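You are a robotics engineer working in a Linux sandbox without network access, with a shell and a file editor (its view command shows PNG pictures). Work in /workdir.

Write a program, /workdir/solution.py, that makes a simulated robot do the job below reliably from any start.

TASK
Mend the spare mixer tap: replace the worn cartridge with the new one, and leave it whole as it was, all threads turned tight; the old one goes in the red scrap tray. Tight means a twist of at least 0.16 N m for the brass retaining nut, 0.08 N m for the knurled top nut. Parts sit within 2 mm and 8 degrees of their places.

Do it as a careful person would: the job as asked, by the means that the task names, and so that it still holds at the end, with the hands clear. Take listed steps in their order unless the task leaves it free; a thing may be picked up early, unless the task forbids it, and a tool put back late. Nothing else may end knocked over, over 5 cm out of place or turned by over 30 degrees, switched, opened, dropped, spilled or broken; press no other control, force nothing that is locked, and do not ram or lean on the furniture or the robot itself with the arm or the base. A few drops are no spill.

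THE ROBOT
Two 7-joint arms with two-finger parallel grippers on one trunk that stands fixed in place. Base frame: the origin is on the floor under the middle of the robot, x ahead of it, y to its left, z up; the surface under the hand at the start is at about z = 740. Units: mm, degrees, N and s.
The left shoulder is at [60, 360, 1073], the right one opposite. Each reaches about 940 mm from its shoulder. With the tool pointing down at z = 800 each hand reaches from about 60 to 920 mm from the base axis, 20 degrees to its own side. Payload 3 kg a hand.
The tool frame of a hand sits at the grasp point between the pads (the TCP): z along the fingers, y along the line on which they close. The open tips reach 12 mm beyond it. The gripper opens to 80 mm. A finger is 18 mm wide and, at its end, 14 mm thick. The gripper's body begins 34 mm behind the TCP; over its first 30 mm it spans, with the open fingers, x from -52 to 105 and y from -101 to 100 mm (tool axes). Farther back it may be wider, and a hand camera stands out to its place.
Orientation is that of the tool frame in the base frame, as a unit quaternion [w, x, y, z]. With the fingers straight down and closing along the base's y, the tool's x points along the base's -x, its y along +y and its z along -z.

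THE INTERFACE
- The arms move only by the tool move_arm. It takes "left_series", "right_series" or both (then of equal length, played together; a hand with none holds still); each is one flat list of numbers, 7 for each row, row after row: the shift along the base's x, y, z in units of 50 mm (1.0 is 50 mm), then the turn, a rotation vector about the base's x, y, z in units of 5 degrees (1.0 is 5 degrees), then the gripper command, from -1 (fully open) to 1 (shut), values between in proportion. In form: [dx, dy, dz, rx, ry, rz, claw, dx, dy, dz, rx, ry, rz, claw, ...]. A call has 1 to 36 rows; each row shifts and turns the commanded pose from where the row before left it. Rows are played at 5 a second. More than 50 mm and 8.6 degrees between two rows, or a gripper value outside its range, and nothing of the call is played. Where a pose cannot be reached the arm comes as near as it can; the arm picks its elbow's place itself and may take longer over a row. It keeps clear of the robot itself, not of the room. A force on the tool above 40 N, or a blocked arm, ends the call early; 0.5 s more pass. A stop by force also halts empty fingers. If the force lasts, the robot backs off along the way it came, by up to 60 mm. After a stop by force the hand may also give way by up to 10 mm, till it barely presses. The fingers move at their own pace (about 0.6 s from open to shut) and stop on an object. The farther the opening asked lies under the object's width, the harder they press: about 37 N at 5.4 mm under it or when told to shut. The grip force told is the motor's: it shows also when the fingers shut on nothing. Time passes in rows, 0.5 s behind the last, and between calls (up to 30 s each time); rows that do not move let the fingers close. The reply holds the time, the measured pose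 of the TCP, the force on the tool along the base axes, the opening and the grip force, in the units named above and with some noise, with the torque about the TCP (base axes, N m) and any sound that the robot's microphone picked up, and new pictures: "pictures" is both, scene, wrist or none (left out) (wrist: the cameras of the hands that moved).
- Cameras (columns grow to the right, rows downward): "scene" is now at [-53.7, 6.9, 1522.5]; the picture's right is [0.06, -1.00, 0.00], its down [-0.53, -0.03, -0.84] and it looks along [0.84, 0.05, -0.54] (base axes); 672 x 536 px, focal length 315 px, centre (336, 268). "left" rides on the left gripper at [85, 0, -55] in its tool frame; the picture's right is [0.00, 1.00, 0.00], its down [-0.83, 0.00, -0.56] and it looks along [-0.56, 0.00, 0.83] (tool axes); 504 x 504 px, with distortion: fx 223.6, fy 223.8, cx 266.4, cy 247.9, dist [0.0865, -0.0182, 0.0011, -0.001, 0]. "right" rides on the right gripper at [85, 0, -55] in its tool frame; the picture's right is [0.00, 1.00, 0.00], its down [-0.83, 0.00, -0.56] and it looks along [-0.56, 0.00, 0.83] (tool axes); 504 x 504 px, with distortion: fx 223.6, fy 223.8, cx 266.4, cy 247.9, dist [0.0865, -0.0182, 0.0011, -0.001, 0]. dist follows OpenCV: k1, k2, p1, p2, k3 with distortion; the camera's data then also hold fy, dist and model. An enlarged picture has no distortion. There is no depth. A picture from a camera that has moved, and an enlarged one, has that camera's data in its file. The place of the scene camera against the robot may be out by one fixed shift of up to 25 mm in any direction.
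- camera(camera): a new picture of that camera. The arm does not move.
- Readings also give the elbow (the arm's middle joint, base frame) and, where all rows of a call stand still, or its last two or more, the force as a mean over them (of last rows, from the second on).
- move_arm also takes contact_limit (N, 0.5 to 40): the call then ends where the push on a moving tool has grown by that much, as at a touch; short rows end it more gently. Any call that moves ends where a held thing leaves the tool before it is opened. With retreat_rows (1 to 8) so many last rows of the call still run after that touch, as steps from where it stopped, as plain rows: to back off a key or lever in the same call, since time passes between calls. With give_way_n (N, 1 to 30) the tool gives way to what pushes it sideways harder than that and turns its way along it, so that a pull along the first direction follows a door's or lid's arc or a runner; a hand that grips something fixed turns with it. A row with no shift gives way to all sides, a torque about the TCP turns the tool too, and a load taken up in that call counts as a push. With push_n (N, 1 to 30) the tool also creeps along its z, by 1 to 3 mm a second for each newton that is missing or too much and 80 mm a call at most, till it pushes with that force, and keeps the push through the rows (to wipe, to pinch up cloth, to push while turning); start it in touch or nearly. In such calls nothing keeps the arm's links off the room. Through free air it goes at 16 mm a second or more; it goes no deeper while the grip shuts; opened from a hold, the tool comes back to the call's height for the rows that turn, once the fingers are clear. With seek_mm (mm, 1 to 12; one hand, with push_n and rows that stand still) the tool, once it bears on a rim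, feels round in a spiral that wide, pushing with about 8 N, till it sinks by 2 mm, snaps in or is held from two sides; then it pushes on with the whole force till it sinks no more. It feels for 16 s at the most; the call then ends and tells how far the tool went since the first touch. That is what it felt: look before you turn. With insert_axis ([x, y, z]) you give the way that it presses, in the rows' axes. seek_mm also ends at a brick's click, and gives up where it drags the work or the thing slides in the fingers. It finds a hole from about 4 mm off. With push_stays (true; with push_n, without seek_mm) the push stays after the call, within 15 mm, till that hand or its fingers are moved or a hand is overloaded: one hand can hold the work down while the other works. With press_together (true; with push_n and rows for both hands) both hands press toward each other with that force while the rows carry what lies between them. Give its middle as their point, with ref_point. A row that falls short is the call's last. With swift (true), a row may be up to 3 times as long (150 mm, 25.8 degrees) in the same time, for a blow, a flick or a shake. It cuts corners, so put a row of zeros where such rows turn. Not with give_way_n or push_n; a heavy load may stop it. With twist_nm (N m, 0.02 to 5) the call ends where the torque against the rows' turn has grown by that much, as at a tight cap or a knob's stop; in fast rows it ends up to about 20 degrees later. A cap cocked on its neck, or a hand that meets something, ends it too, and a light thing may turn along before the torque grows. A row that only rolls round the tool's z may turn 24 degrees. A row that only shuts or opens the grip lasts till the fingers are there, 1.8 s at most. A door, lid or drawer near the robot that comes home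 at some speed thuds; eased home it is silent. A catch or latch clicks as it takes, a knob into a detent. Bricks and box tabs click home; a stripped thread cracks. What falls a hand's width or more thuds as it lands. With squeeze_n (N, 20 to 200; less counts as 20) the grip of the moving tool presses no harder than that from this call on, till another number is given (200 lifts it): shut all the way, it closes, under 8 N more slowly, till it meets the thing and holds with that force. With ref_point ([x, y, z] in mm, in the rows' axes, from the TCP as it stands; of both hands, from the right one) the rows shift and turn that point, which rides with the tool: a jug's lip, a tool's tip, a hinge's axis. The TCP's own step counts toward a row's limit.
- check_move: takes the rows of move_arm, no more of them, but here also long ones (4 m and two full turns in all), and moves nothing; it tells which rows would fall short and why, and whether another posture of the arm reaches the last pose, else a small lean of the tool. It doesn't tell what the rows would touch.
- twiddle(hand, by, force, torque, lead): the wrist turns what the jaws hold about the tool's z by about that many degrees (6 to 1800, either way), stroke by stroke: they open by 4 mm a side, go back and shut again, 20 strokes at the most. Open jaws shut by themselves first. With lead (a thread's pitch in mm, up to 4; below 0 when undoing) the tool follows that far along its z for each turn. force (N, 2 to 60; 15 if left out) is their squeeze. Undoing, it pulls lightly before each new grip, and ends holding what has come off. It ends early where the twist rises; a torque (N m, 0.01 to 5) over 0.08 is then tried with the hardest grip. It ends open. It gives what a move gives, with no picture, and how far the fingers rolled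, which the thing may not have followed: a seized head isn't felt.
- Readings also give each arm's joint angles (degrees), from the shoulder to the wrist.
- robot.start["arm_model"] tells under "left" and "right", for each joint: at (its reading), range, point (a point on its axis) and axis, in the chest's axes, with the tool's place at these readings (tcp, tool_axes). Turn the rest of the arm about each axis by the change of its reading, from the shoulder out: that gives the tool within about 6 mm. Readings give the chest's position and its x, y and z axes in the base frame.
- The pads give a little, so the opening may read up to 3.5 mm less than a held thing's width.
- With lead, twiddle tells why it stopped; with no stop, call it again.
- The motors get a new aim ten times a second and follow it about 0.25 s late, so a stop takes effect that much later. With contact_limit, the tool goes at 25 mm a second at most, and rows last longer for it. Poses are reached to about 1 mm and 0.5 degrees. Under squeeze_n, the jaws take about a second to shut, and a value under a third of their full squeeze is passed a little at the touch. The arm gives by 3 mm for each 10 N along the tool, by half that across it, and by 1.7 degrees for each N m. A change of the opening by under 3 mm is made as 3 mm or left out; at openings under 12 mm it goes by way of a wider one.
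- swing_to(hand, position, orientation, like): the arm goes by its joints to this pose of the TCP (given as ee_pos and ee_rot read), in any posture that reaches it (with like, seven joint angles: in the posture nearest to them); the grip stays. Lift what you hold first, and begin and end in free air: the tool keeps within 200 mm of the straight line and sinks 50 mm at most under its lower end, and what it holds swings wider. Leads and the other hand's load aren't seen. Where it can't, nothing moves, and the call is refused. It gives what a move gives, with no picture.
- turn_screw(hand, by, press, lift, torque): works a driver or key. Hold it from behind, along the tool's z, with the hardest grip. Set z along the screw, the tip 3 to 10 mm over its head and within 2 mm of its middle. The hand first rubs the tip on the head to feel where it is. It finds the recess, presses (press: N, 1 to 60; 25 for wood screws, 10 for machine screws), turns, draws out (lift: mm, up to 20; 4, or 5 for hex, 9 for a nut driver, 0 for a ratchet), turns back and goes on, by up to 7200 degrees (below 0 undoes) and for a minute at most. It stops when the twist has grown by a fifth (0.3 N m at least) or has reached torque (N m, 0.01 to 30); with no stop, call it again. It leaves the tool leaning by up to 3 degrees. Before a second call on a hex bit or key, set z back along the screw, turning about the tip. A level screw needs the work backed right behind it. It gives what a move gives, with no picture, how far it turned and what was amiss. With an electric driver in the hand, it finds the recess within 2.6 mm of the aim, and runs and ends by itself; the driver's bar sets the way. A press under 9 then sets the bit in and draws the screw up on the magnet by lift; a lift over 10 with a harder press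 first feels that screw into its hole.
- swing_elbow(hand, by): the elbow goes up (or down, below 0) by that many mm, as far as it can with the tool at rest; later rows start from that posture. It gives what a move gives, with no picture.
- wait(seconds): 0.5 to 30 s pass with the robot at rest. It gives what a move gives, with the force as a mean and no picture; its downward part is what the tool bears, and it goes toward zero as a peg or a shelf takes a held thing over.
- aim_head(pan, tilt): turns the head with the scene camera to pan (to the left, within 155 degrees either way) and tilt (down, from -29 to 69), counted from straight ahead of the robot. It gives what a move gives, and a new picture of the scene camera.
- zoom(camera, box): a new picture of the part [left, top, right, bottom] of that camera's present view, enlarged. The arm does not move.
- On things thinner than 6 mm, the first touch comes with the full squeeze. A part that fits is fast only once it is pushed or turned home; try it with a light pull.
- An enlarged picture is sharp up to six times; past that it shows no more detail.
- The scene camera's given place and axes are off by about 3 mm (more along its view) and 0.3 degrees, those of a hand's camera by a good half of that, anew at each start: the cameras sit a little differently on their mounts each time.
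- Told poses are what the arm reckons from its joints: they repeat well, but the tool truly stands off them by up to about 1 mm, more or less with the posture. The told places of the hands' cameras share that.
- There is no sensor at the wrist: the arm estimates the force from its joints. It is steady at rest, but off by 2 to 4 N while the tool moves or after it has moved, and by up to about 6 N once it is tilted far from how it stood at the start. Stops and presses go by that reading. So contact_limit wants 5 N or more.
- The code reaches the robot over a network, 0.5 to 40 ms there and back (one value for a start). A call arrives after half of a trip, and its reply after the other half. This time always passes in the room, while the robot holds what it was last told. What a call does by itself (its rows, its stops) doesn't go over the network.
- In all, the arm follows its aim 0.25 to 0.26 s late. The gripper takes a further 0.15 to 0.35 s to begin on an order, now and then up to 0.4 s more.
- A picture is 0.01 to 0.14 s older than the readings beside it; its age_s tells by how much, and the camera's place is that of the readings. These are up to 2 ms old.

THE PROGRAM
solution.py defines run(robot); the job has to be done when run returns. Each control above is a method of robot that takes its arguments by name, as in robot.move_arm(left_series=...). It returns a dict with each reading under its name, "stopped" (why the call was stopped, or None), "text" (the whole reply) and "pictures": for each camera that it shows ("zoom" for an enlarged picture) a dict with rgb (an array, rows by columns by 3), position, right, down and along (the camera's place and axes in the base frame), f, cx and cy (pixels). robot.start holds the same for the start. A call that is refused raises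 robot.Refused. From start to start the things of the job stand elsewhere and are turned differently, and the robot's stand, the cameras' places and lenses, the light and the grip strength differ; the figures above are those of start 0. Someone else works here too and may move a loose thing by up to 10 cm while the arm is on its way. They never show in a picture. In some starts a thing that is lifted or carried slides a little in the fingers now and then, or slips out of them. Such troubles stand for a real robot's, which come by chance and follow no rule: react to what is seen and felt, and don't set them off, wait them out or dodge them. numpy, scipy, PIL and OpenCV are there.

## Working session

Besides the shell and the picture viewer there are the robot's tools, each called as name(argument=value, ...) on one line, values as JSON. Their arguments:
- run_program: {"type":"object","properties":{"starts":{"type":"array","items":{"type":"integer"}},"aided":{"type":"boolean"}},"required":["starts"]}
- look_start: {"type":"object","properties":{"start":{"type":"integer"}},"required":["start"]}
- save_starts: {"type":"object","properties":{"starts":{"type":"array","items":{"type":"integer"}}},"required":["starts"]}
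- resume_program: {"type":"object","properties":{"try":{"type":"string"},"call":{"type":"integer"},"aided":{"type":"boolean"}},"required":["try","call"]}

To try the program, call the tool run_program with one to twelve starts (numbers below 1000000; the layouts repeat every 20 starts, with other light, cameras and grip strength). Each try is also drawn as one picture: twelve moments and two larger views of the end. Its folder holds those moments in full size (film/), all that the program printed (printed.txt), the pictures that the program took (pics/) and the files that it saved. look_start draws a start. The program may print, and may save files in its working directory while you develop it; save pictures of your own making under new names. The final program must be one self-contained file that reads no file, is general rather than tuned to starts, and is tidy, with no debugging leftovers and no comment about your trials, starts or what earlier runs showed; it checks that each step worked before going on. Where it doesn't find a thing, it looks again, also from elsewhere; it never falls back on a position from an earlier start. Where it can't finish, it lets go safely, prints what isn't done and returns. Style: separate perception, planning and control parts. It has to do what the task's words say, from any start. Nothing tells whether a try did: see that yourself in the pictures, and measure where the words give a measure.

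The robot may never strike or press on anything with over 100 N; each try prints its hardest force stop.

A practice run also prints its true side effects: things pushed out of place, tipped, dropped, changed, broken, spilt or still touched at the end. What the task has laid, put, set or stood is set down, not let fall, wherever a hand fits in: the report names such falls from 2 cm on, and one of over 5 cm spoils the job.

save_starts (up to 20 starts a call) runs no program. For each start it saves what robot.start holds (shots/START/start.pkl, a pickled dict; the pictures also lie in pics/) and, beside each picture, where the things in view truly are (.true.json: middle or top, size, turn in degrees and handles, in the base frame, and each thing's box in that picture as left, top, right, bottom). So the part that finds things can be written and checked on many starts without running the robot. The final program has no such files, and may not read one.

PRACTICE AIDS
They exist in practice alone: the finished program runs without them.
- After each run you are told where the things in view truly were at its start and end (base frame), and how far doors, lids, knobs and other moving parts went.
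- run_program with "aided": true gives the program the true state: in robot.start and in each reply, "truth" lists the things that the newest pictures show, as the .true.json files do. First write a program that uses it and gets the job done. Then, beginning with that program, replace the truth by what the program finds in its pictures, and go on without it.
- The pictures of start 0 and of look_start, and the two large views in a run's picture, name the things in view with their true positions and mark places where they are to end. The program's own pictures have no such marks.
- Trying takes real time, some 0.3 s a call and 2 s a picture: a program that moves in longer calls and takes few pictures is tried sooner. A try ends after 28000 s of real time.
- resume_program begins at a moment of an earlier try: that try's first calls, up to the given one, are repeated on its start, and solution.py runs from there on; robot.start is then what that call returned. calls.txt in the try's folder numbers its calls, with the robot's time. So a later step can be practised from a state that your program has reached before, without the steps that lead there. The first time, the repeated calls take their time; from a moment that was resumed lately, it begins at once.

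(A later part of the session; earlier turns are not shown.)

```bash
cd /workdir && cat src/60_plan.py
```

```text
# ======================================================================== planning: the room that things take

TABLE_GUESS, TABLE_DEPTH = 740.0, 460.0     # its height till it is measured, and how far before or behind the tap it is searched


def sheet(x, y, z, spacing=8.0):
    return np.array(list(itertools.product(steps(x, spacing), steps(y, spacing), [z])))


def tube(radius, low, high):
    return Shape(6.0).rings(*[(radius, z) for z in np.linspace(low, high, 16)]).points


def rim(x, y, z):
    return Shape(4.0).loop((x, y, z), (-x, y, z), (-x, -y, z), (x, -y, z)).points


TAP_POINTS = np.vstack([sheet(*PLATE, PLATE_TOP), tube(24, PLATE_TOP, TAP_RIM), SPOUT(tube(12, 26, 108))])
LEAFLET_POINTS = (Pose(LEAFLET * X, turn(Y, -55)) @ Pose(160 * X))(sheet(160, 200, 0, 14))


@dataclass
class Bench:
    """What is known of the things on the table. A part that is carried is in none of the tables."""
    tap: Pose = None
    tray: Pose = None
    holder: Pose = None
    fitted: dict = field(default_factory=lambda: dict(ASSEMBLED))     # part -> pose in the tap's frame
    loose: dict = field(default_factory=dict)       # part -> pose in the base frame
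    lost: dict = field(default_factory=dict)        # part -> where it was last
    strays: set = field(default_factory=set)        # loose parts that were lost and have just been found
    taken: list = field(default_factory=list)       # places where something unknown was in the way
    overviews: list = field(default_factory=list)

    @property
    def table(self):
        return self.tap.p[2] if self.tap else TABLE_GUESS

    def forget(self, part):
        for table in (self.fitted, self.loose, self.lost):
            table.pop(part, None)

    def lose(self, part, place):
        self.forget(part)
        self.lost[part] = place

    def in_tray(self, part, margin=0.0):
        room = np.add((72, 56, 50), margin)
        return part in self.loose and (np.abs(self.tray.inverse()(self.loose[part](part.centroid))) < room).all()

    def is_home(self, part):
        askew = part.period >= 180 and abs(wrap(self.fitted[part].yaw, part.period)) > 6.0
        return self.fitted[part].p[2] < part.seat + part.proud and not askew

    def is_in_the_way(self, part):
        return self.in_tray(part, 40) or level_distance(self.loose[part].p, self.tap.p) < 130

    def points(self, without=None):
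        """Points on the outside of everything that stands on the table."""
        poses = {**{part: self.tap @ pose for part, pose in self.fitted.items()}, **self.loose}
        return np.vstack([self.tap(TAP_POINTS), self.tap(LEAFLET_POINTS), self.tray(TRAY_SHAPE.points),
                          self.holder.at_height(self.table)(rim(54, 69, 18)),
                          *(pose(part.shape.points[::3]) for part, pose in poses.items() if part is not without)])

    def heights(self, points, margin):
        """For each point, the top of the highest thing within `margin` of it as seen from above."""
        def cells(places):
            return tuple(np.clip(places[:, :2] / 4 + (0, 250), 0, 499).astype(int).T)
        things, relief = self.points(), np.full((500, 500), self.table)
        np.maximum.at(relief, cells(things), things[:, 2])
        return cv2.dilate(relief, cv2.getStructuringElement(cv2.MORPH_ELLIPSE, (margin // 4 * 2 + 1,) * 2))[cells(points)]

    def heights_if_moved(self, points):
        """For each point, how high a part may reach there if someone has moved it. Only the cartridges are tall."""
        tall = np.zeros(len(points), bool)
        for part in set(CARTRIDGES) & set(self.loose):
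            tall |= np.linalg.norm((points - self.loose[part].p)[:, :2], axis=1) < 125
        return self.table + np.where(tall, NEW.height + HOLDER_FLOOR, TRAY_RIM)

    def expected_changes(self):
        """Sets of points on the parts where they stood at first, and where they have been put since."""
        first = [(part, self.tap @ pose) for part, pose in ASSEMBLED.items()] + [(NEW, self.holder)]
        return [pose(part.shape.points) for part, pose in (*first, *self.loose.items())]


def hand_boxes(opening):
    """The fingers, the gripper's body, its camera and the wrist, in the tool's frame."""
    return np.array([*finger_boxes(opening), ((-24, 24), (-101, 101), (-90, -34)), ((-52, 0), (-30, 30), (-90, -45)),
                     ((0, 109), (-22, 22), (-90, -60)), ((-55, 55), (-55, 55), (-280, -90))])


@functools.cache
def hand_points(opening):
    shape = Shape(8.0)
    for box in hand_boxes(opening):
        shape.box(*box)
    return shape.points


def hull(arm):
    points = hand_points(round(arm.width))
    return np.vstack([points, arm.load_pose(arm.load.shape.points[::5])]) if arm.load else points


def has_room(tool, opening, things, floor):
    """Whether the hand can come straight along its axis to this pose. The fingertips may go down to the floor."""
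    points, boxes = hand_points(opening), hand_boxes(opening)
    if (tool(points)[:, 2] < floor + np.where(points[:, 2] > 0, -1.5, 3)).any():
        return False
    low = boxes[..., 0] - (1.5, 2.5, np.inf)
    high = np.minimum(boxes[..., 1] + (1.5, 2.5, 2.5), (np.inf, np.inf, FINGER_TIPS - 1.5))
    local = tool.inverse()(things)[:, None]
    return not ((local > low) & (local < high)).all(-1).any()


# ======================================================================== planning: paths and viewpoints

WRIST, REACH = -210 * Z, 797.0      # the wrist in the tool's frame, and how far it gets from the shoulder
OVER_TAP = 204.0                    # height of the TCP over the tap's foot at which every held part clears the tap
HOVER = 28.0


def bearing(arm, point):
    return float(np.degrees(np.arctan2(*(point - arm.shoulder)[1::-1])))


def heading(arm, tool):
    """The hand's yaw, counted from the middle of the wrist's range."""
    return wrap(tool.yaw - arm.wrist_range.mean())


def overreach(arm, pose):
    return max(0.0, norm(pose(WRIST) - arm.shoulder) - REACH)


def unfitness(bench, arm):
    """What speaks against an arm's working on the tap: that it does not reach it, and then how far off the spare is."""
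    return max(5.0, overreach(arm, fingers_down(bench.tap(TAP_RIM * Z)))), level_distance(arm.shoulder, bench.holder.p)


def within_reach(arm, pose):
    """The pose, drawn toward the shoulder as far as need be."""
    while overreach(arm, pose):
        pose = pose.shifted(10 * unit((arm.shoulder - pose.p) * [1, 1, 0]))
    return pose


def line(start, end, step, turn_step=8.0):
    twist = twist_between(start, end)
    count = int(np.ceil(max(norm(twist[:3]) / step, norm(twist[3:]) / turn_step) - 1e-3))
    return [moved(start, twist * (k + 1) / count) for k in range(count)]


def way_out(bench, arm, pose):
    """A leaning hand's pose, drawn back till nothing stands over it. A load is kept low meanwhile."""
    if pose.tilt > 170:
        return pose
    back = unit(-pose.R[:, 2] * (1, 1, 0.25 if arm.load else 1))
    points = pose(hull(arm)) + np.outer(np.arange(0, 130, 10), back)[:, None]
    covered = (points[..., 2] < bench.heights(np.vstack(points), 4).reshape(len(points), -1)).any(1)
    return pose.shifted(10 * np.argmin([*covered[:-1], False]) * back)


def clear_heights(arm, way, floor):
    """For each pose of a way, the height at which the hand and its load clear a floor, given as a function of points."""
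    points = np.vstack([pose.at_height(0)(hull(arm)) for pose in way])
    return 10 + (floor(points) - points[:, 2]).reshape(len(way), -1).max(1)


def low_road(bench, arm, way):
    """Corners along a way that keep a load as low as may be, so that it does not fall far if it slips."""
    needed = clear_heights(arm, way, lambda points: np.maximum(bench.heights(points, 24), bench.heights_if_moved(points)))
    needed[[0, -1]] = np.maximum(needed[[0, -1]], (way[0].p[2], way[-1].p[2]))
    needed = np.minimum(np.maximum.accumulate(needed), np.maximum.accumulate(needed[::-1])[::-1])
    marks = np.unique(np.linspace(0, len(way) - 1, 14).round().astype(int))
    return [way[mark].at_height(needed[before:after + 1].max())
            for before, mark, after in zip([0, *marks], marks, [*marks[1:], marks[-1]])]


def plan_route(bench, arm, goal):
    """Corners of a path that goes out, up, over everything, and down. On a long way it allows for a part
    that stands where none is known, and a wide turn goes by way of straight ahead."""
    start, end = way_out(bench, arm, arm.aim), way_out(bench, arm, goal)
    corners, swing, long = [start, end], heading(arm, end) - heading(arm, start), level_distance(start.p, end.p) > 60
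    if abs(swing) > 150:
        corners.insert(1, fingers_down((start.p + end.p) / 2, start.yaw + swing / 2))
    way = [start] + [pose for a, b in zip(corners, corners[1:]) for pose in line(a, b, 15)]
    if arm.load and long and min(start.tilt, end.tilt) > 135:
        return [start, *low_road(bench, arm, way), end, goal]
    height = clear_heights(arm, way, lambda points: bench.heights(points, 16).clip(bench.table + NEW.height * long)).max()
    return [start, *(corner.at_height(max(height, corner.p[2])) for corner in corners), end, goal]


def rest_pose(arm, *busy):
    """Where an idle hand waits; that is farther out while the other one is busy nearby."""
    pose = fingers_down([420, arm.sign * 420, 1090])
    return pose.shifted([-80, arm.sign * 280, 0]) if any(level_distance(pose.p, place) < 280 for place in busy) else pose


def survey_poses(arm):
    return [fingers_down([x, arm.sign * y, z], pitch=pitch) for x, y, z, pitch in
            ((660, 250, 1120, 10), (600, 420, 1100, 15), (700, 180, 1150, 25), (560, 250, 1100, 0))]


def lookout_poses(bench, arm):
    """Poses from which an arm sees its side of the tap and of the table before it."""
    return [within_reach(arm, bench.tap @ fingers_down([x, arm.sign * y, 380], pitch=pitch))
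            for x, y, pitch in ((-260, 170, -25), (-120, 200, -10))]


def close_viewpoints(bench, place, variant):
    """Two poses from which a place is seen from either side, and from above if it is behind the tap."""
    x, y, z = bench.tap.inverse()(place)
    over = np.array([min(x + np.clip(x + 30, 0, 80), LEAFLET), y, max(OVER_TAP + 10, z + 100)])
    return [bench.tap @ fingers_down(over + side * (60 * Y + 20 * (-1) ** variant * X)) for side in (1, -1)]


def places_to_search(bench, sightings, last, count):
    """Where a lost part may lie: where the pictures have changed most, and then where they show little."""
    places, sightings = [], [s for s in sightings if abs(bench.tap.inverse()(s[1])[0]) < TABLE_DEPTH]
    while sightings and len(places) < count:
        groups = [[s for s in sightings if level_distance(s[1], place) < 45] for _, place in sightings]
        weights, members = zip(*max(groups, key=lambda group: sum(weight ** 2 for weight, _ in group)))
        places.append(np.average(members, 0, np.square(weights)))
        sightings = [s for s in sightings if not any(s[1] is member for member in members)]
    hidden = [last, bench.holder.p, *(pose.p for pose in bench.loose.values()), *bench.tap(45 * np.array([X, -X, Y, -Y]))]
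    hidden = [np.r_[place[:2], bench.table + 35] for place in hidden] + [bench.tap((TAP_RIM + 15) * Z)]
    return places + sorted(hidden, key=lambda place: level_distance(place, last))[:5]


# ======================================================================== planning: grips and resting places

STEEPEST = 55.0      # the hand's greatest pitch when it puts something down


@dataclass
class Grip:
    """A tool pose for taking a part that stands at `target`, and the jaws' opening on the way there."""
    part: Part
    target: Pose
    tool: Pose
    opening: float

    def standoff(self, gap):
        """The tool pose straight behind the grip from which the fingertips are `gap` short of the part."""
        points = self.tool.inverse()(self.target(self.part.shape.points))
        return self.tool @ Pose((points[np.abs(points[:, 0]) < 30, 2].min() - FINGER_TIPS - gap) * Z)


def grip_on(part, target, spin=0.0, lean=0.0, depth=None, slack=20.0, by_body=False):
    """A grip across the part's waist, or a cartridge's body, which lies `depth` beyond the TCP.
    Without these figures it is the working grip."""
    waist, width = CARTRIDGE_BODY if by_body else (part.waist, part.width)
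    depth = part.grip - part.waist if depth is None else depth
    return Grip(part, target, target @ fingers_down(waist * Z, spin, lean) @ Pose(-depth * Z), width + slack)


def grip_angles(load_pose):
    """The spin and the lean of the grip in which a part is held."""
    return load_pose.inverse().yaw, float(np.degrees(np.arctan2(-load_pose.R[0, 2], -load_pose.R[2, 2])))


def rest_pitch(part, lean):
    """The hand's pitch at which a part held at this lean stands upright, or else lies on its side or its head."""
    if part in CARTRIDGES:
        return lean - 90 * np.sign(lean) * (abs(lean) > (45 if part is WORN else STEEPEST + 10))
    return wrap(lean, 180) if abs(lean) > 100 else lean


def stagger(part):
    """The angle between the closing lines of two hands that hold a part from either end."""
    return min(90.0, 2 * np.degrees(np.arctan2(18, part.width)) + 24)


def fitting_yaw(arm, spin):
    """The hand's yaw against the tap's at which its load, held with this spin, goes on."""
    return wrap(spin + 20 * arm.sign, arm.load.period) - 20 * arm.sign if arm.load.period else 0.0


def has_working_grip(arm):
    part, (spin, lean) = arm.load, grip_angles(arm.load_pose)
    across, _, along = arm.load_pose(part.grip * Z)
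    return (arm.load_seen and abs(arm.width - part.width) < 2.5 and abs(lean) < 7 and abs(across) < 4 and -2.5 < along < 4
            and arm.sign * fitting_yaw(arm, spin) <= 70)


def can_hand_over(arm):
    spin, lean = grip_angles(arm.load_pose)
    return arm.load_seen and abs(lean) > 160 and (arm.load is not LEVER or abs(wrap(spin + stagger(LEVER) / 2, 180)) < 10)


def grip_cost(bench, part, spin, lean):
    """How ill a grip suits; infinite if it cannot work."""
    target, inverted = bench.loose[part], abs(lean) > 100
    tool = target @ fingers_down(0 * Z, spin, lean)
    if tool.tilt < 105 or abs(tool.R[2, 1]) > 0.5 or (part is LEVER and abs(wrap(spin, 180)) > 36):
        return np.inf
    misfit = wrap(spin + inverted * (part is LEVER) * stagger(part) / 2, part.flats)
    awkward = min(30, abs(wrap(spin + 180 * inverted, part.period)) / 2) if part.period else 0
    return (abs(rest_pitch(part, lean)) + 120 * (part is not WORN and rest_pitch(part, lean) != lean)
            + 0.3 * max(0, wrap(lean, 180) - 35) + (180 - tool.tilt) ** 2 / 70 + 200 * abs(tool.R[2, 1])
            + 300 * abs(misfit) / part.flats + awkward + 0.1 * abs(wrap(tool.yaw - bench.tap.yaw)))


def grip_variants(part, lean):
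    """The extra cost of each way to grip at this lean, with its depth, its slack, and whether it is by the body."""
    holds = [False] * (part not in CARTRIDGES or abs(lean) <= 100) + [True] * (part in CARTRIDGES and abs(lean) >= 70)
    for shallow, depth in enumerate((4, 7, 10) if lean else (None,)):
        for (tight, slack), by_body in itertools.product(enumerate((20, 10)), holds):
            yield 12 * shallow + 30 * tight + 60 * by_body, depth, slack, by_body


def plan_grips(bench, arms, part):
    """Arms, preferred in the given order, with unlike grips on a loose part that there is room for; the best first."""
    target, offered = bench.loose[part], []
    things = np.vstack([bench.points(without=part), target(part.shape.points[::3])])
    floor = min(bench.table + TRAY_FLOOR * bench.in_tray(part), target(part.shape.points)[:, 2].min())
    ways = [(grip_cost(bench, part, *angles), *angles) for angles in itertools.product(range(-180, 180, 5), repeat=2)]
    options = sorted((cost + 40 * rank + extra, rank, spin, lean, *variant) for cost, spin, lean in ways if cost < np.inf
                     for rank in range(len(arms)) for extra, *variant in grip_variants(part, lean))
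    for _, rank, *figures in options:
        arm, grip = arms[rank], grip_on(part, target, *figures)
        if (abs(heading(arm, grip.tool) - bearing(arm, target.p)) < 138 and not overreach(arm, grip.tool)
                and all(other is not arm or norm(rotvec(tool.R @ grip.tool.R.T)) > 18 for other, tool in offered)
                and has_room(grip.tool, grip.opening, things, floor)):
            offered.append((arm, grip.tool))
            yield arm, grip


def stands_on_rim(part, pose):
    return part is LEVER and abs(pose.R[2, 1]) > 0.8


def plan_nudge(pose, onto_head):
    """Where the shut fingers begin and end a push that tips the lever off its rim, onto its foot or its head."""
    way = unit(pose.R[:, 2] * (1, 1, 0)) * (1 if onto_head else -1)
    tool = fingers_down(pose(LEVER.middle) + (FINGER_TIPS + 10) * Z, wrap(np.degrees(np.arctan2(way[1], way[0])), 90))
    return tool.shifted(-30 * way), tool.shifted(5 * way)


def plan_rest(bench, arm, place):
    """Tool poses that put the load down at a place, as squarely as the hand's bulk and the arm's reach allow."""
    part, held = arm.load, arm.load_pose
    wanted = np.clip(rest_pitch(part, grip_angles(held)[1]), -STEEPEST, STEEPEST)
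    if abs(wanted) < 20:
        yaws = [bench.tap.yaw, bearing(arm, place)]
    else:
        inward = -90 * arm.sign * np.sign(wanted)
        yaws = [inward, inward / 2, bearing(arm, place), -inward]
    things, stretching = bench.points(), np.arange(4, ROCKS_BACK * (part in CARTRIDGES), 4)
    for pitch, yaw in itertools.product([*np.linspace(wanted, 0, 12), *stretching], yaws):
        tool = fingers_down(0 * Z, yaw, pitch)
        tool = tool.shifted(place - np.r_[tool(held(part.middle))[:2], tool(held(part.shape.points))[:, 2].min()])
        if not overreach(arm, tool) and (not pitch or has_room(tool.shifted(2 * Z), round(arm.width), things, place[2])):
            yield tool


def settled(part, pose, floor):
    """How a part comes to rest once it is let go."""
    rocks_back = part in CARTRIDGES and pose.tilt < ROCKS_BACK
    return upright(pose.p, pose.yaw).at_height(floor) if rocks_back else squared(part, pose)


def plan_fitting(bench, arm):
    """The held part's pose on the tap, and the tool pose for that. At full stretch the hand does not lean back."""
    part, held, (spin, lean) = arm.load, arm.load_pose, grip_angles(arm.load_pose)
    spindle = wrap(bench.fitted[NEW].yaw, 90) if part is LEVER else 0.0
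    seat = upright(part.seat * Z, fitting_yaw(arm, spin) - spin + spindle / 2)
    tool = bench.tap @ seat @ held.inverse()
    if overreach(arm, tool) and tool.R[0, 2] < 0:
        tool = fingers_down(bench.tap(seat.p) - fingers_down(0 * Z, tool.yaw)(held.p), tool.yaw)
    return seat, tool


def plan_handover(bench, giver):
    """Where two hands meet face to face, so that a part that is held by its foot is taken by its top.
    That is low over the table and far from its edge, in case the part should fall."""
    meeting = Pose(bench.tap([-215, 0, 160]) * (1, 0.5, 1), turn(X, 90 * giver.sign) @ turn(Y, 180))
    taking = grip_on(giver.load, giver.load_pose, grip_angles(giver.load_pose)[0] + stagger(giver.load)).tool
    offers = [meeting @ upright(0 * Z, half_turn) @ taking.inverse() for half_turn in (0, 180)]
    return max(offers, key=lambda offer: offer.R[2, 0]), meeting


def free_spot(bench, arms, room):
    """A bare place in front of the tap that these arms reach, with `room` round it and nothing under the way there."""
    reference = bench.tap(-170 * X)
    overviews = [view for view in bench.overviews if view.shows(reference)]
    things = KDTree(np.vstack([bench.points(), *bench.taken, *bench.lost.values()])[:, :2])
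    underway = KDTree([bench.tap(-100 * X)[:2], *(pose.p[:2] for pose in bench.loose.values())])

    def cost(spot):
        crowding = room - things.query(spot[:2])[0]
        passing = 50 - underway.query(np.linspace(bench.tap.p, spot, 30)[:, :2])[0].min()
        stretch = max(level_distance(arm.shoulder, spot) for arm in arms)
        return (level_distance(spot, bench.tap.p) + 0.3 * stretch + 10 * max(0, stretch - REACH + 60)
                + 20 * max(0, crowding) + 3 * max(0, passing)
                + 1500 * min([clutter(view, spot, reference) for view in overviews], default=0))
    return min((bench.tap([x, y, 0]) for x in range(-200, -320, -30) for y in steps(330, 15)), key=cost)


def parking_place(bench, arm, *others):
    """Where the load is put down for the time being. The new cartridge, which tips easily, is stood in its tray."""
    home, arms, lean = bench.holder.p, [arm, *others], grip_angles(arm.load_pose)[1]
    if (arm.load is NEW and rest_pitch(NEW, lean) == lean
            and all(level_distance(each.shoulder, home) < REACH + 30 for each in arms)
            and all(level_distance(place, home) > 30 for place in bench.taken)):
        return home
    return free_spot(bench, arms, 125 if abs(lean) > 20 else 82)


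def scrap_place(bench, arm):
    """The place in the tray that is nearest to the arm and has room for its load, standing or lying."""
    leeway = [38, 22, 0] if abs(grip_angles(arm.load_pose)[1]) < 20 else [20, 5, 0]
    return bench.tray(np.sign(bench.tray.inverse()(arm.shoulder)) * leeway + TRAY_FLOOR * Z)


def reaches_tray(bench, arm):
    place = scrap_place(bench, arm)
    return not overreach(arm, fingers_down(place + WORN.grip * Z, bearing(arm, place), ROCKS_BACK - 4))


def split_turn(total, longest):
    """Wrist strokes that add up to `total`, each a multiple of 60 degrees so that flats are met again."""
    sixths = int(np.ceil(total / 60))
    return [60 * len(share) for share in np.array_split(range(sixths), int(np.ceil(sixths / (longest // 60))))]
```

```bash
cd /workdir && cat src/80_job.py
```

```text
# ======================================================================== the job

COVERS = (TOP_NUT, LEVER, DOME, BRASS_NUT)
TRIES, HUNTS = 14, 4
LOOK_OPENING = 66.0


class Job:
    def __init__(self, robot):
        self.robot, self.bench = robot, Bench()
        self.arms = [Arm(robot, side) for side in ("left", "right")]        # the one that works on the tap comes first
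        self.eyes = {arm: Eye(robot, arm) for arm in self.arms}
        self.lookouts = []                  # arms and poses, each with its picture of the table as it was at first
        self.misses = Counter()             # part -> how often in a row it could not be picked up
        self.vain_hunts = 0                 # how often in a row a lost part was not found
        self.agenda = [*((self.remove, part) for part in COVERS), (self.scrap, WORN),
                       *((self.install, part) for part in (NEW, *COVERS[::-1])), (self.recheck, LEVER)]

    def other(self, arm):
        return self.arms[arm is self.arms[0]]

    def nearest(self, place):
        return min(self.arms, key=lambda arm: level_distance(arm.shoulder, place))

    def holding(self, part):
        return next((arm for arm in self.arms if arm.load is part), None)

    def rest(self, arm, *busy):
        pose = rest_pose(arm, self.other(arm).aim.p, *busy)
        if norm(arm.aim.p - pose.p) > 20:
            with suppress(OutOfReach):
                arm.go(*plan_route(self.bench, arm, pose))
        if arm.contorted:
            arm.swing(pose)

    def get_ready(self, arm, goal):
        """Have the other arm out of the way, and this one in a posture that leaves its joints room."""
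        self.rest(self.other(arm), goal.p)
        if arm.contorted:
            self.rest(arm)

    def travel(self, arm, goal):
        self.get_ready(arm, goal)
        arm.go(*plan_route(self.bench, arm, goal), opening=None if arm.load else LOOK_OPENING)

    def can_travel(self, arm, goal, then):
        self.get_ready(arm, goal)
        return arm.reaches([*plan_route(self.bench, arm, goal), then])

    # ---------------------------------------------------------------- looking

    def survey(self):
        """Calibrate the cameras, and find the tap, the new cartridge and the scrap tray."""
        bench, uncalibrated = self.bench, set(self.arms)
        for poses in zip(*map(survey_poses, self.arms)):
            views = {}
            for arm, pose in zip(self.arms, poses):
                arm.go(pose)
                if arm in uncalibrated and self.eyes[arm].calibrate():
                    uncalibrated.remove(arm)
                views[arm] = self.eyes[arm].look(pose.at_height(bench.table).p + 60 * X, 330)
            bench.overviews += views.values()
            bench.tap = bench.tap or spot_tap(views.values(), bench.fitted, bench.table)
            for arm, view in views.items():
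                bench.tray = bench.tray or spot_tray(self.eyes[arm], view, bench.table)
                bench.holder = bench.holder or spot_spare(self.eyes[arm], view, bench.table)
            if bench.tap and bench.tray and bench.holder and not uncalibrated:
                bench.loose[NEW] = bench.holder
                self.arms.sort(key=lambda arm: unfitness(bench, arm))
                return
        raise Trouble("the tap, the new cartridge or the scrap tray is not to be seen")

    def look_out(self, arm, pose):
        self.travel(arm, pose)
        return self.eyes[arm].look(pose(70 * Z), 600)

    def note_table(self):
        """Take pictures of the table while nothing has been moved yet."""
        self.lookouts = [(arm, pose, self.look_out(arm, pose))
                         for arm in self.arms[::-1] for pose in lookout_poses(self.bench, arm)]
        self.bench.overviews += [view for *_, view in self.lookouts]

    def find_tap(self):
        """Hover over the tap and measure where it stands. Sightings that agree are averaged."""
        arm, bench = self.arms[0], self.bench
        for aside in (0, 0, 30, -30):
            self.travel(arm, within_reach(arm, bench.tap @ fingers_down([0, aside, OVER_TAP])))
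            seen = measure_stand(self.eyes[arm], bench.fitted, bench.tap)
            if seen:
                change = twist_between(bench.tap, seen)
                bench.tap = moved(bench.tap, change / 4) if norm(change) < 2.2 else seen
                if norm(change) < 15:
                    return
        raise Trouble("the tap is not to be seen")

    def inspect(self, part):
        """Measure a part at the top of the tap; gives its pose, or None if it is not there."""
        self.find_tap()
        bench, view = self.bench, self.eyes[self.arms[0]].look(self.bench.tap(150 * Z), 40)
        bench.tap = measure_neck(view, bench.fitted, bench.tap)
        pose = measure_fitted(view, part, bench.fitted, bench.tap)
        if pose:
            bench.forget(part)
            bench.fitted[part] = bench.tap.inverse() @ pose
        return pose

    def measure(self, arm, part, just_found=False):
        """Measure a loose part from where the hand is."""
        known = self.bench.loose[part]
        pose = measure_loose(self.close_view(arm, known(part.middle), part.radius + 18, part), part, known)
        if not (pose or just_found):
            raise Lost(part, known.p, "is not where it was")
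        self.bench.loose[part] = pose or known

    def close_view(self, arm, place, radius, part):
        """A picture in which to look for a part on the table, with allowance for what the other things hide."""
        bench, view = self.bench, self.eyes[arm].look(place, radius)
        others = [(other.shape, pose) for other, pose in bench.loose.items() if other is not part]
        view.erase(TRAY_SHAPE, bench.tray)
        for shape, pose in ((tap_shape(bench.fitted, True), bench.tap), *others):
            if level_distance(pose.p, place) < radius + 110:
                view.erase(shape, pose)
                view.blocker.join(shape, pose, edges=False)
        return view

    def find_tray(self, arm):
        bench, eye = self.bench, self.eyes[arm]
        for aside in (0, 60, -60):
            self.travel(arm, within_reach(arm, fingers_down(bench.tray.p + [-50, aside, OVER_TAP])))
            tray = spot_tray(eye, eye.look(bench.tray.p, 260), bench.table)
            if tray:
                bench.tray = tray
                return
        raise Trouble("the scrap tray is not to be seen")

    def examine(self, part, place):
        """The best fit of a part that may lie anyhow near a place."""
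        arm, bench, views = self.nearest(place), self.bench, []
        for viewpoint in close_viewpoints(bench, place, self.misses[part] + self.vain_hunts):
            self.travel(arm, within_reach(arm, viewpoint))
            views.append(self.close_view(arm, place, 80, part))
        levels = [TRAY_FLOOR / 2, PLATE_TOP][:2 if level_distance(place, bench.tap.p) < 140 else 1]
        return fit_stray(views, part, place, np.add(bench.table, levels))

    def hunt(self, part):
        """Look for a lost part on the tap, and wherever the table no longer looks as it did at first.
        After a search in vain, more places are looked at and a slightly fainter likeness will do."""
        bench, last, sightings, fit = self.bench, self.bench.lost[part], [], Fit(None, 0.0)
        if level_distance(last, bench.tap.p) < 60 and self.inspect(part):
            return
        for arm, pose, before in self.lookouts[::-1]:
            now = self.look_out(arm, pose)
            sightings += changes(before, now, bench.tap, bench.expected_changes() + self.eyes[arm].finger_corners())
        for place in places_to_search(bench, sightings, last, 4 + self.vain_hunts):
            if fit.score < FAIR:
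                with suppress(OutOfReach):
                    fit = max(fit, self.examine(part, place), key=lambda found: found.score)
        if fit.score < LIKELY - 0.01 * self.vain_hunts:
            self.vain_hunts += 1
            raise Trouble(f"the {part.name} is nowhere to be seen")
        bench.forget(part)
        bench.loose[part], self.vain_hunts = fit.pose, 0
        bench.strays.add(part)

    def check_load(self, arm):
        """Measure how the part sits in the fingers."""
        pose = self.eyes[arm].held_pose()
        arm.load_pose, arm.load_seen = pose or arm.load_pose, bool(pose)
        if not pose:
            arm.play([0.0])

    # ---------------------------------------------------------------- handling

    def take_off(self, part):
        arm, bench, pose = self.arms[0], self.bench, self.inspect(part)
        if not pose:
            raise Lost(part, bench.tap.p, "is not on the tap")
        rise, spin = bench.fitted[part].p[2] - part.seat, bench.tap.yaw - pose.yaw
        arm.grasp(grip_on(part, pose, spin - wrap(spin, part.period) if part.period else spin))
        if part.pitch:
            unscrew(arm, rise, bench.table + OVER_TAP)
        elif not arm.draw_out(bench.table + OVER_TAP, FIRMEST_PULL):
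            raise Trouble(f"the {part.name} does not come off")
        bench.forget(part)
        return arm

    def choose_grip(self, part, arms):
        """The best grip that an arm can get to. One that has failed twice makes way for the next."""
        for arm, grip in itertools.islice(plan_grips(self.bench, arms, part), (self.misses[part] - 1) // 2 % 3, 40):
            if self.can_travel(arm, grip.standoff(20), grip.tool):
                return arm, grip
        raise Trouble(f"there is no room for a hand at the {part.name}")

    def pick_up(self, part, arms):
        bench, just_found = self.bench, part in self.bench.strays
        bench.strays.discard(part)
        self.misses[part] += 1
        arm, grip = self.choose_grip(part, arms)
        self.travel(arm, grip.standoff(20))
        self.measure(arm, part, just_found)
        arm, grip = self.choose_grip(part, [arm])
        if norm(rotvec(grip.tool.R @ arm.aim.R.T)) > 15:
            self.travel(arm, grip.standoff(20))
        arm.grasp(grip)
        if not arm.draw_out(arm.aim.p[2] + (22 if grip.tool.tilt > 160 else 6), 15):
            raise Trouble(f"the {part.name} is stuck")
        bench.forget(part)
        self.misses[part] = 0
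        return arm

    def tip_over(self, part):
        """Lay the lever flat, since it cannot be gripped while it stands on its rim."""
        start, end = plan_nudge(self.bench.loose[part], onto_head=self.misses[part] % 3 == 2)
        arm = self.nearest(start.p)
        self.travel(arm, start.shifted(HOVER * Z))
        arm.play([0.0])
        if not arm.feel(start, 8):
            arm.feel(end, 8, 2)
        arm.withdraw()
        self.bench.lose(part, self.bench.loose[part](part.centroid))
        self.hunt(part)

    def take(self, part, arm):
        """Take a part from where it is; gives the arm that holds it. That is this one if it can be,
        unless the part lies on its head and has to be handed over to it."""
        if self.holding(part):
            return self.holding(part)
        if part in self.bench.fitted:
            return self.take_off(part)
        if stands_on_rim(part, self.bench.loose[part]):
            self.tip_over(part)
        arms = [arm, self.other(arm)]
        return self.pick_up(part, arms[::-1] if self.bench.loose[part].tilt > 135 else arms)

    def choose_rest(self, arm, place):
        for tool in plan_rest(self.bench, arm, place):
            if self.can_travel(arm, tool.shifted(HOVER * Z), tool):
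                return tool
        self.bench.taken.append(place)
        raise Trouble(f"the {arm.load.name} cannot be brought to its place")

    def set_down(self, arm, place):
        """Lower the load till it bears on its place, and let go. One that hangs askew swings level on the way."""
        part, bench = arm.load, self.bench
        self.travel(arm, self.choose_rest(arm, place).shifted(HOVER * Z))
        self.check_load(arm)
        goal = self.choose_rest(arm, place)
        if norm(rotvec(goal.R @ arm.aim.R.T)) > 8 or arm.aim.p[2] < goal.p[2] + 10:
            self.travel(arm, goal.shifted(HOVER * Z))
        if not arm.feel(goal.shifted(3 * Z), 10, 5):
            arm.feel(goal.at_height(place[2] + 4), 7, 1)
        elif arm.load_seen and arm.pose.p[2] > goal.p[2] + 8:
            bench.taken.append(place)
            raise Trouble(f"something is in the way where the {part.name} is to stand")
        bench.loose[part] = settled(part, arm.pose @ arm.load_pose, place[2])
        arm.withdraw()

    def park(self, arm, *others):
        """Set the load down on the table, within reach of the other arms given, and be sure of how it lies."""
        part, place = arm.load, parking_place(self.bench, arm, *others)
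        self.set_down(arm, place)
        if self.bench.loose[part].tilt > 5 or not arm.load_seen:
            self.bench.lose(part, place)
            self.hunt(part)

    def hand_over(self, giver):
        """Pass a part that was taken upside down to the other hand; gives the arm that holds it then."""
        part, taker = giver.load, self.other(giver)
        self.travel(giver, plan_handover(self.bench, giver)[0])
        self.check_load(giver)
        if not can_hand_over(giver):
            return giver
        offer, meeting = plan_handover(self.bench, giver)
        giver.go(offer)
        taker.go(meeting @ Pose(-150 * Z), meeting @ Pose(-45 * Z), opening=LOOK_OPENING)
        giver.settle()
        expected = giver.pose @ giver.load_pose
        fit = fit_part(self.eyes[taker].look(expected(part.middle), part.radius + 18), part, expected, span=5)
        if fit.score < FAINT:
            raise Trouble(f"the {part.name} is not held out as it should be")
        taker.grasp(grip_on(part, fit.pose, (fit.pose.inverse() @ meeting).yaw))
        giver.free_place = giver.aim(-120 * Z)
        giver.withdraw()
        return taker

    def fetch(self, arm, part):
        """Get a part into this arm's hand, by way of the table if it lies wrong or out of that arm's reach."""
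        for _ in range(5):
            holder = self.take(part, arm)
            if can_hand_over(holder):
                holder = self.hand_over(holder)
            if holder is arm and has_working_grip(arm):
                return
            self.park(holder, arm)
        raise Trouble(f"the {part.name} cannot be gripped as it has to be")

    # ---------------------------------------------------------------- steps

    def remove(self, part):
        bench, arm = self.bench, self.arms[0]
        if part not in bench.loose or (part in bench.strays and bench.is_in_the_way(part)):
            self.park(self.take(part, arm), arm)

    def scrap(self, part):
        bench, nearest = self.bench, self.nearest(self.bench.tray.p)
        if part in bench.strays or not bench.in_tray(part):
            self.find_tray(self.holding(part) or self.arms[0])
            arm = self.take(part, nearest)
            if not reaches_tray(bench, arm):
                self.park(arm, nearest)
                arm = self.take(part, nearest)
            self.set_down(arm, scrap_place(bench, arm))
        self.find_tray(nearest)
        self.measure(nearest, part)
        if not bench.in_tray(part):
            raise Trouble(f"the {part.name} is not in the scrap tray")

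    def install(self, part):
        arm, bench = self.arms[0], self.bench
        self.fetch(arm, part)
        self.find_tap()
        self.check_load(arm)
        if not has_working_grip(arm):
            raise Trouble(f"the {part.name} has shifted in the fingers")
        seat, goal = plan_fitting(bench, arm)
        self.travel(arm, goal.at_height(arm.aim.p[2]))
        bench.fitted[part] = seat
        put_on(arm, goal)
        if part.pitch:
            screw_on(arm, bench.tap((part.seat + part.grip) * Z))
        arm.withdraw()
        if part.snaps and not arm.heard_snap:
            snap_home(arm, part, bench.tap @ Pose(seat.p))
        if not self.inspect(part):
            raise Lost(part, bench.tap.p, "did not stay on the tap")
        if not bench.is_home(part):
            raise Trouble(f"the {part.name} is not home")

    def recheck(self, part):
        """Tightening the top nut can drag the part under it aside; then both are put on once more."""
        if self.inspect(part) and not self.bench.is_home(part):
            self.agenda += [(self.remove, TOP_NUT), (self.install, part), (self.install, TOP_NUT)]

    def stand_clear(self):
        for arm in self.arms:
            self.rest(arm)

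    # ---------------------------------------------------------------- recovery

    def free_hands(self, empty=True):
        """Bring both hands back to free air. What rests on something is let go; what does not is set down or kept."""
        bench = self.bench
        for arm in sorted(self.arms, key=lambda arm: arm.load is not None):
            if arm.load in bench.fitted and arm.draw_out(bench.table + OVER_TAP, 10):
                bench.forget(arm.load)
            if not arm.load or arm.load in (*bench.fitted, *bench.loose):
                arm.withdraw()
                continue
            self.check_load(arm)
            if empty:
                self.park(arm)

    def attempt(self, step, *arguments):
        """Do a step, recovering from what goes wrong; tells whether it worked."""
        for retry in range(TRIES):
            try:
                if retry:
                    self.free_hands(empty=retry % 3 == 0)
                    for part in list(self.bench.lost):
                        self.hunt(part)
                step(*arguments)
                return True
            except (Trouble, self.robot.Refused) as trouble:
                print(f"Setback: {trouble}")
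                if isinstance(trouble, Lost):
                    self.bench.lose(trouble.part, trouble.place)
                if self.vain_hunts >= HUNTS:
                    break
        return False

    def give_up(self):
        for step in (self.free_hands, self.stand_clear):
            try:
                step()
            except (Trouble, self.robot.Refused) as trouble:
                print(f"While clearing the hands: {trouble}")

    def run(self):
        agenda = self.agenda
        if self.attempt(self.survey) and self.attempt(self.note_table):
            while agenda and self.attempt(*agenda[0]):
                del agenda[0]
            if agenda or not self.attempt(self.stand_clear):
                self.give_up()
        undone = ", ".join(f"{step.__name__} the {part.name}" for step, part in agenda)
        print(f"Not done: {undone}." if agenda else "The tap is mended, and the worn cartridge is in the scrap tray.")


def run(robot):
    Job(robot).run()
```

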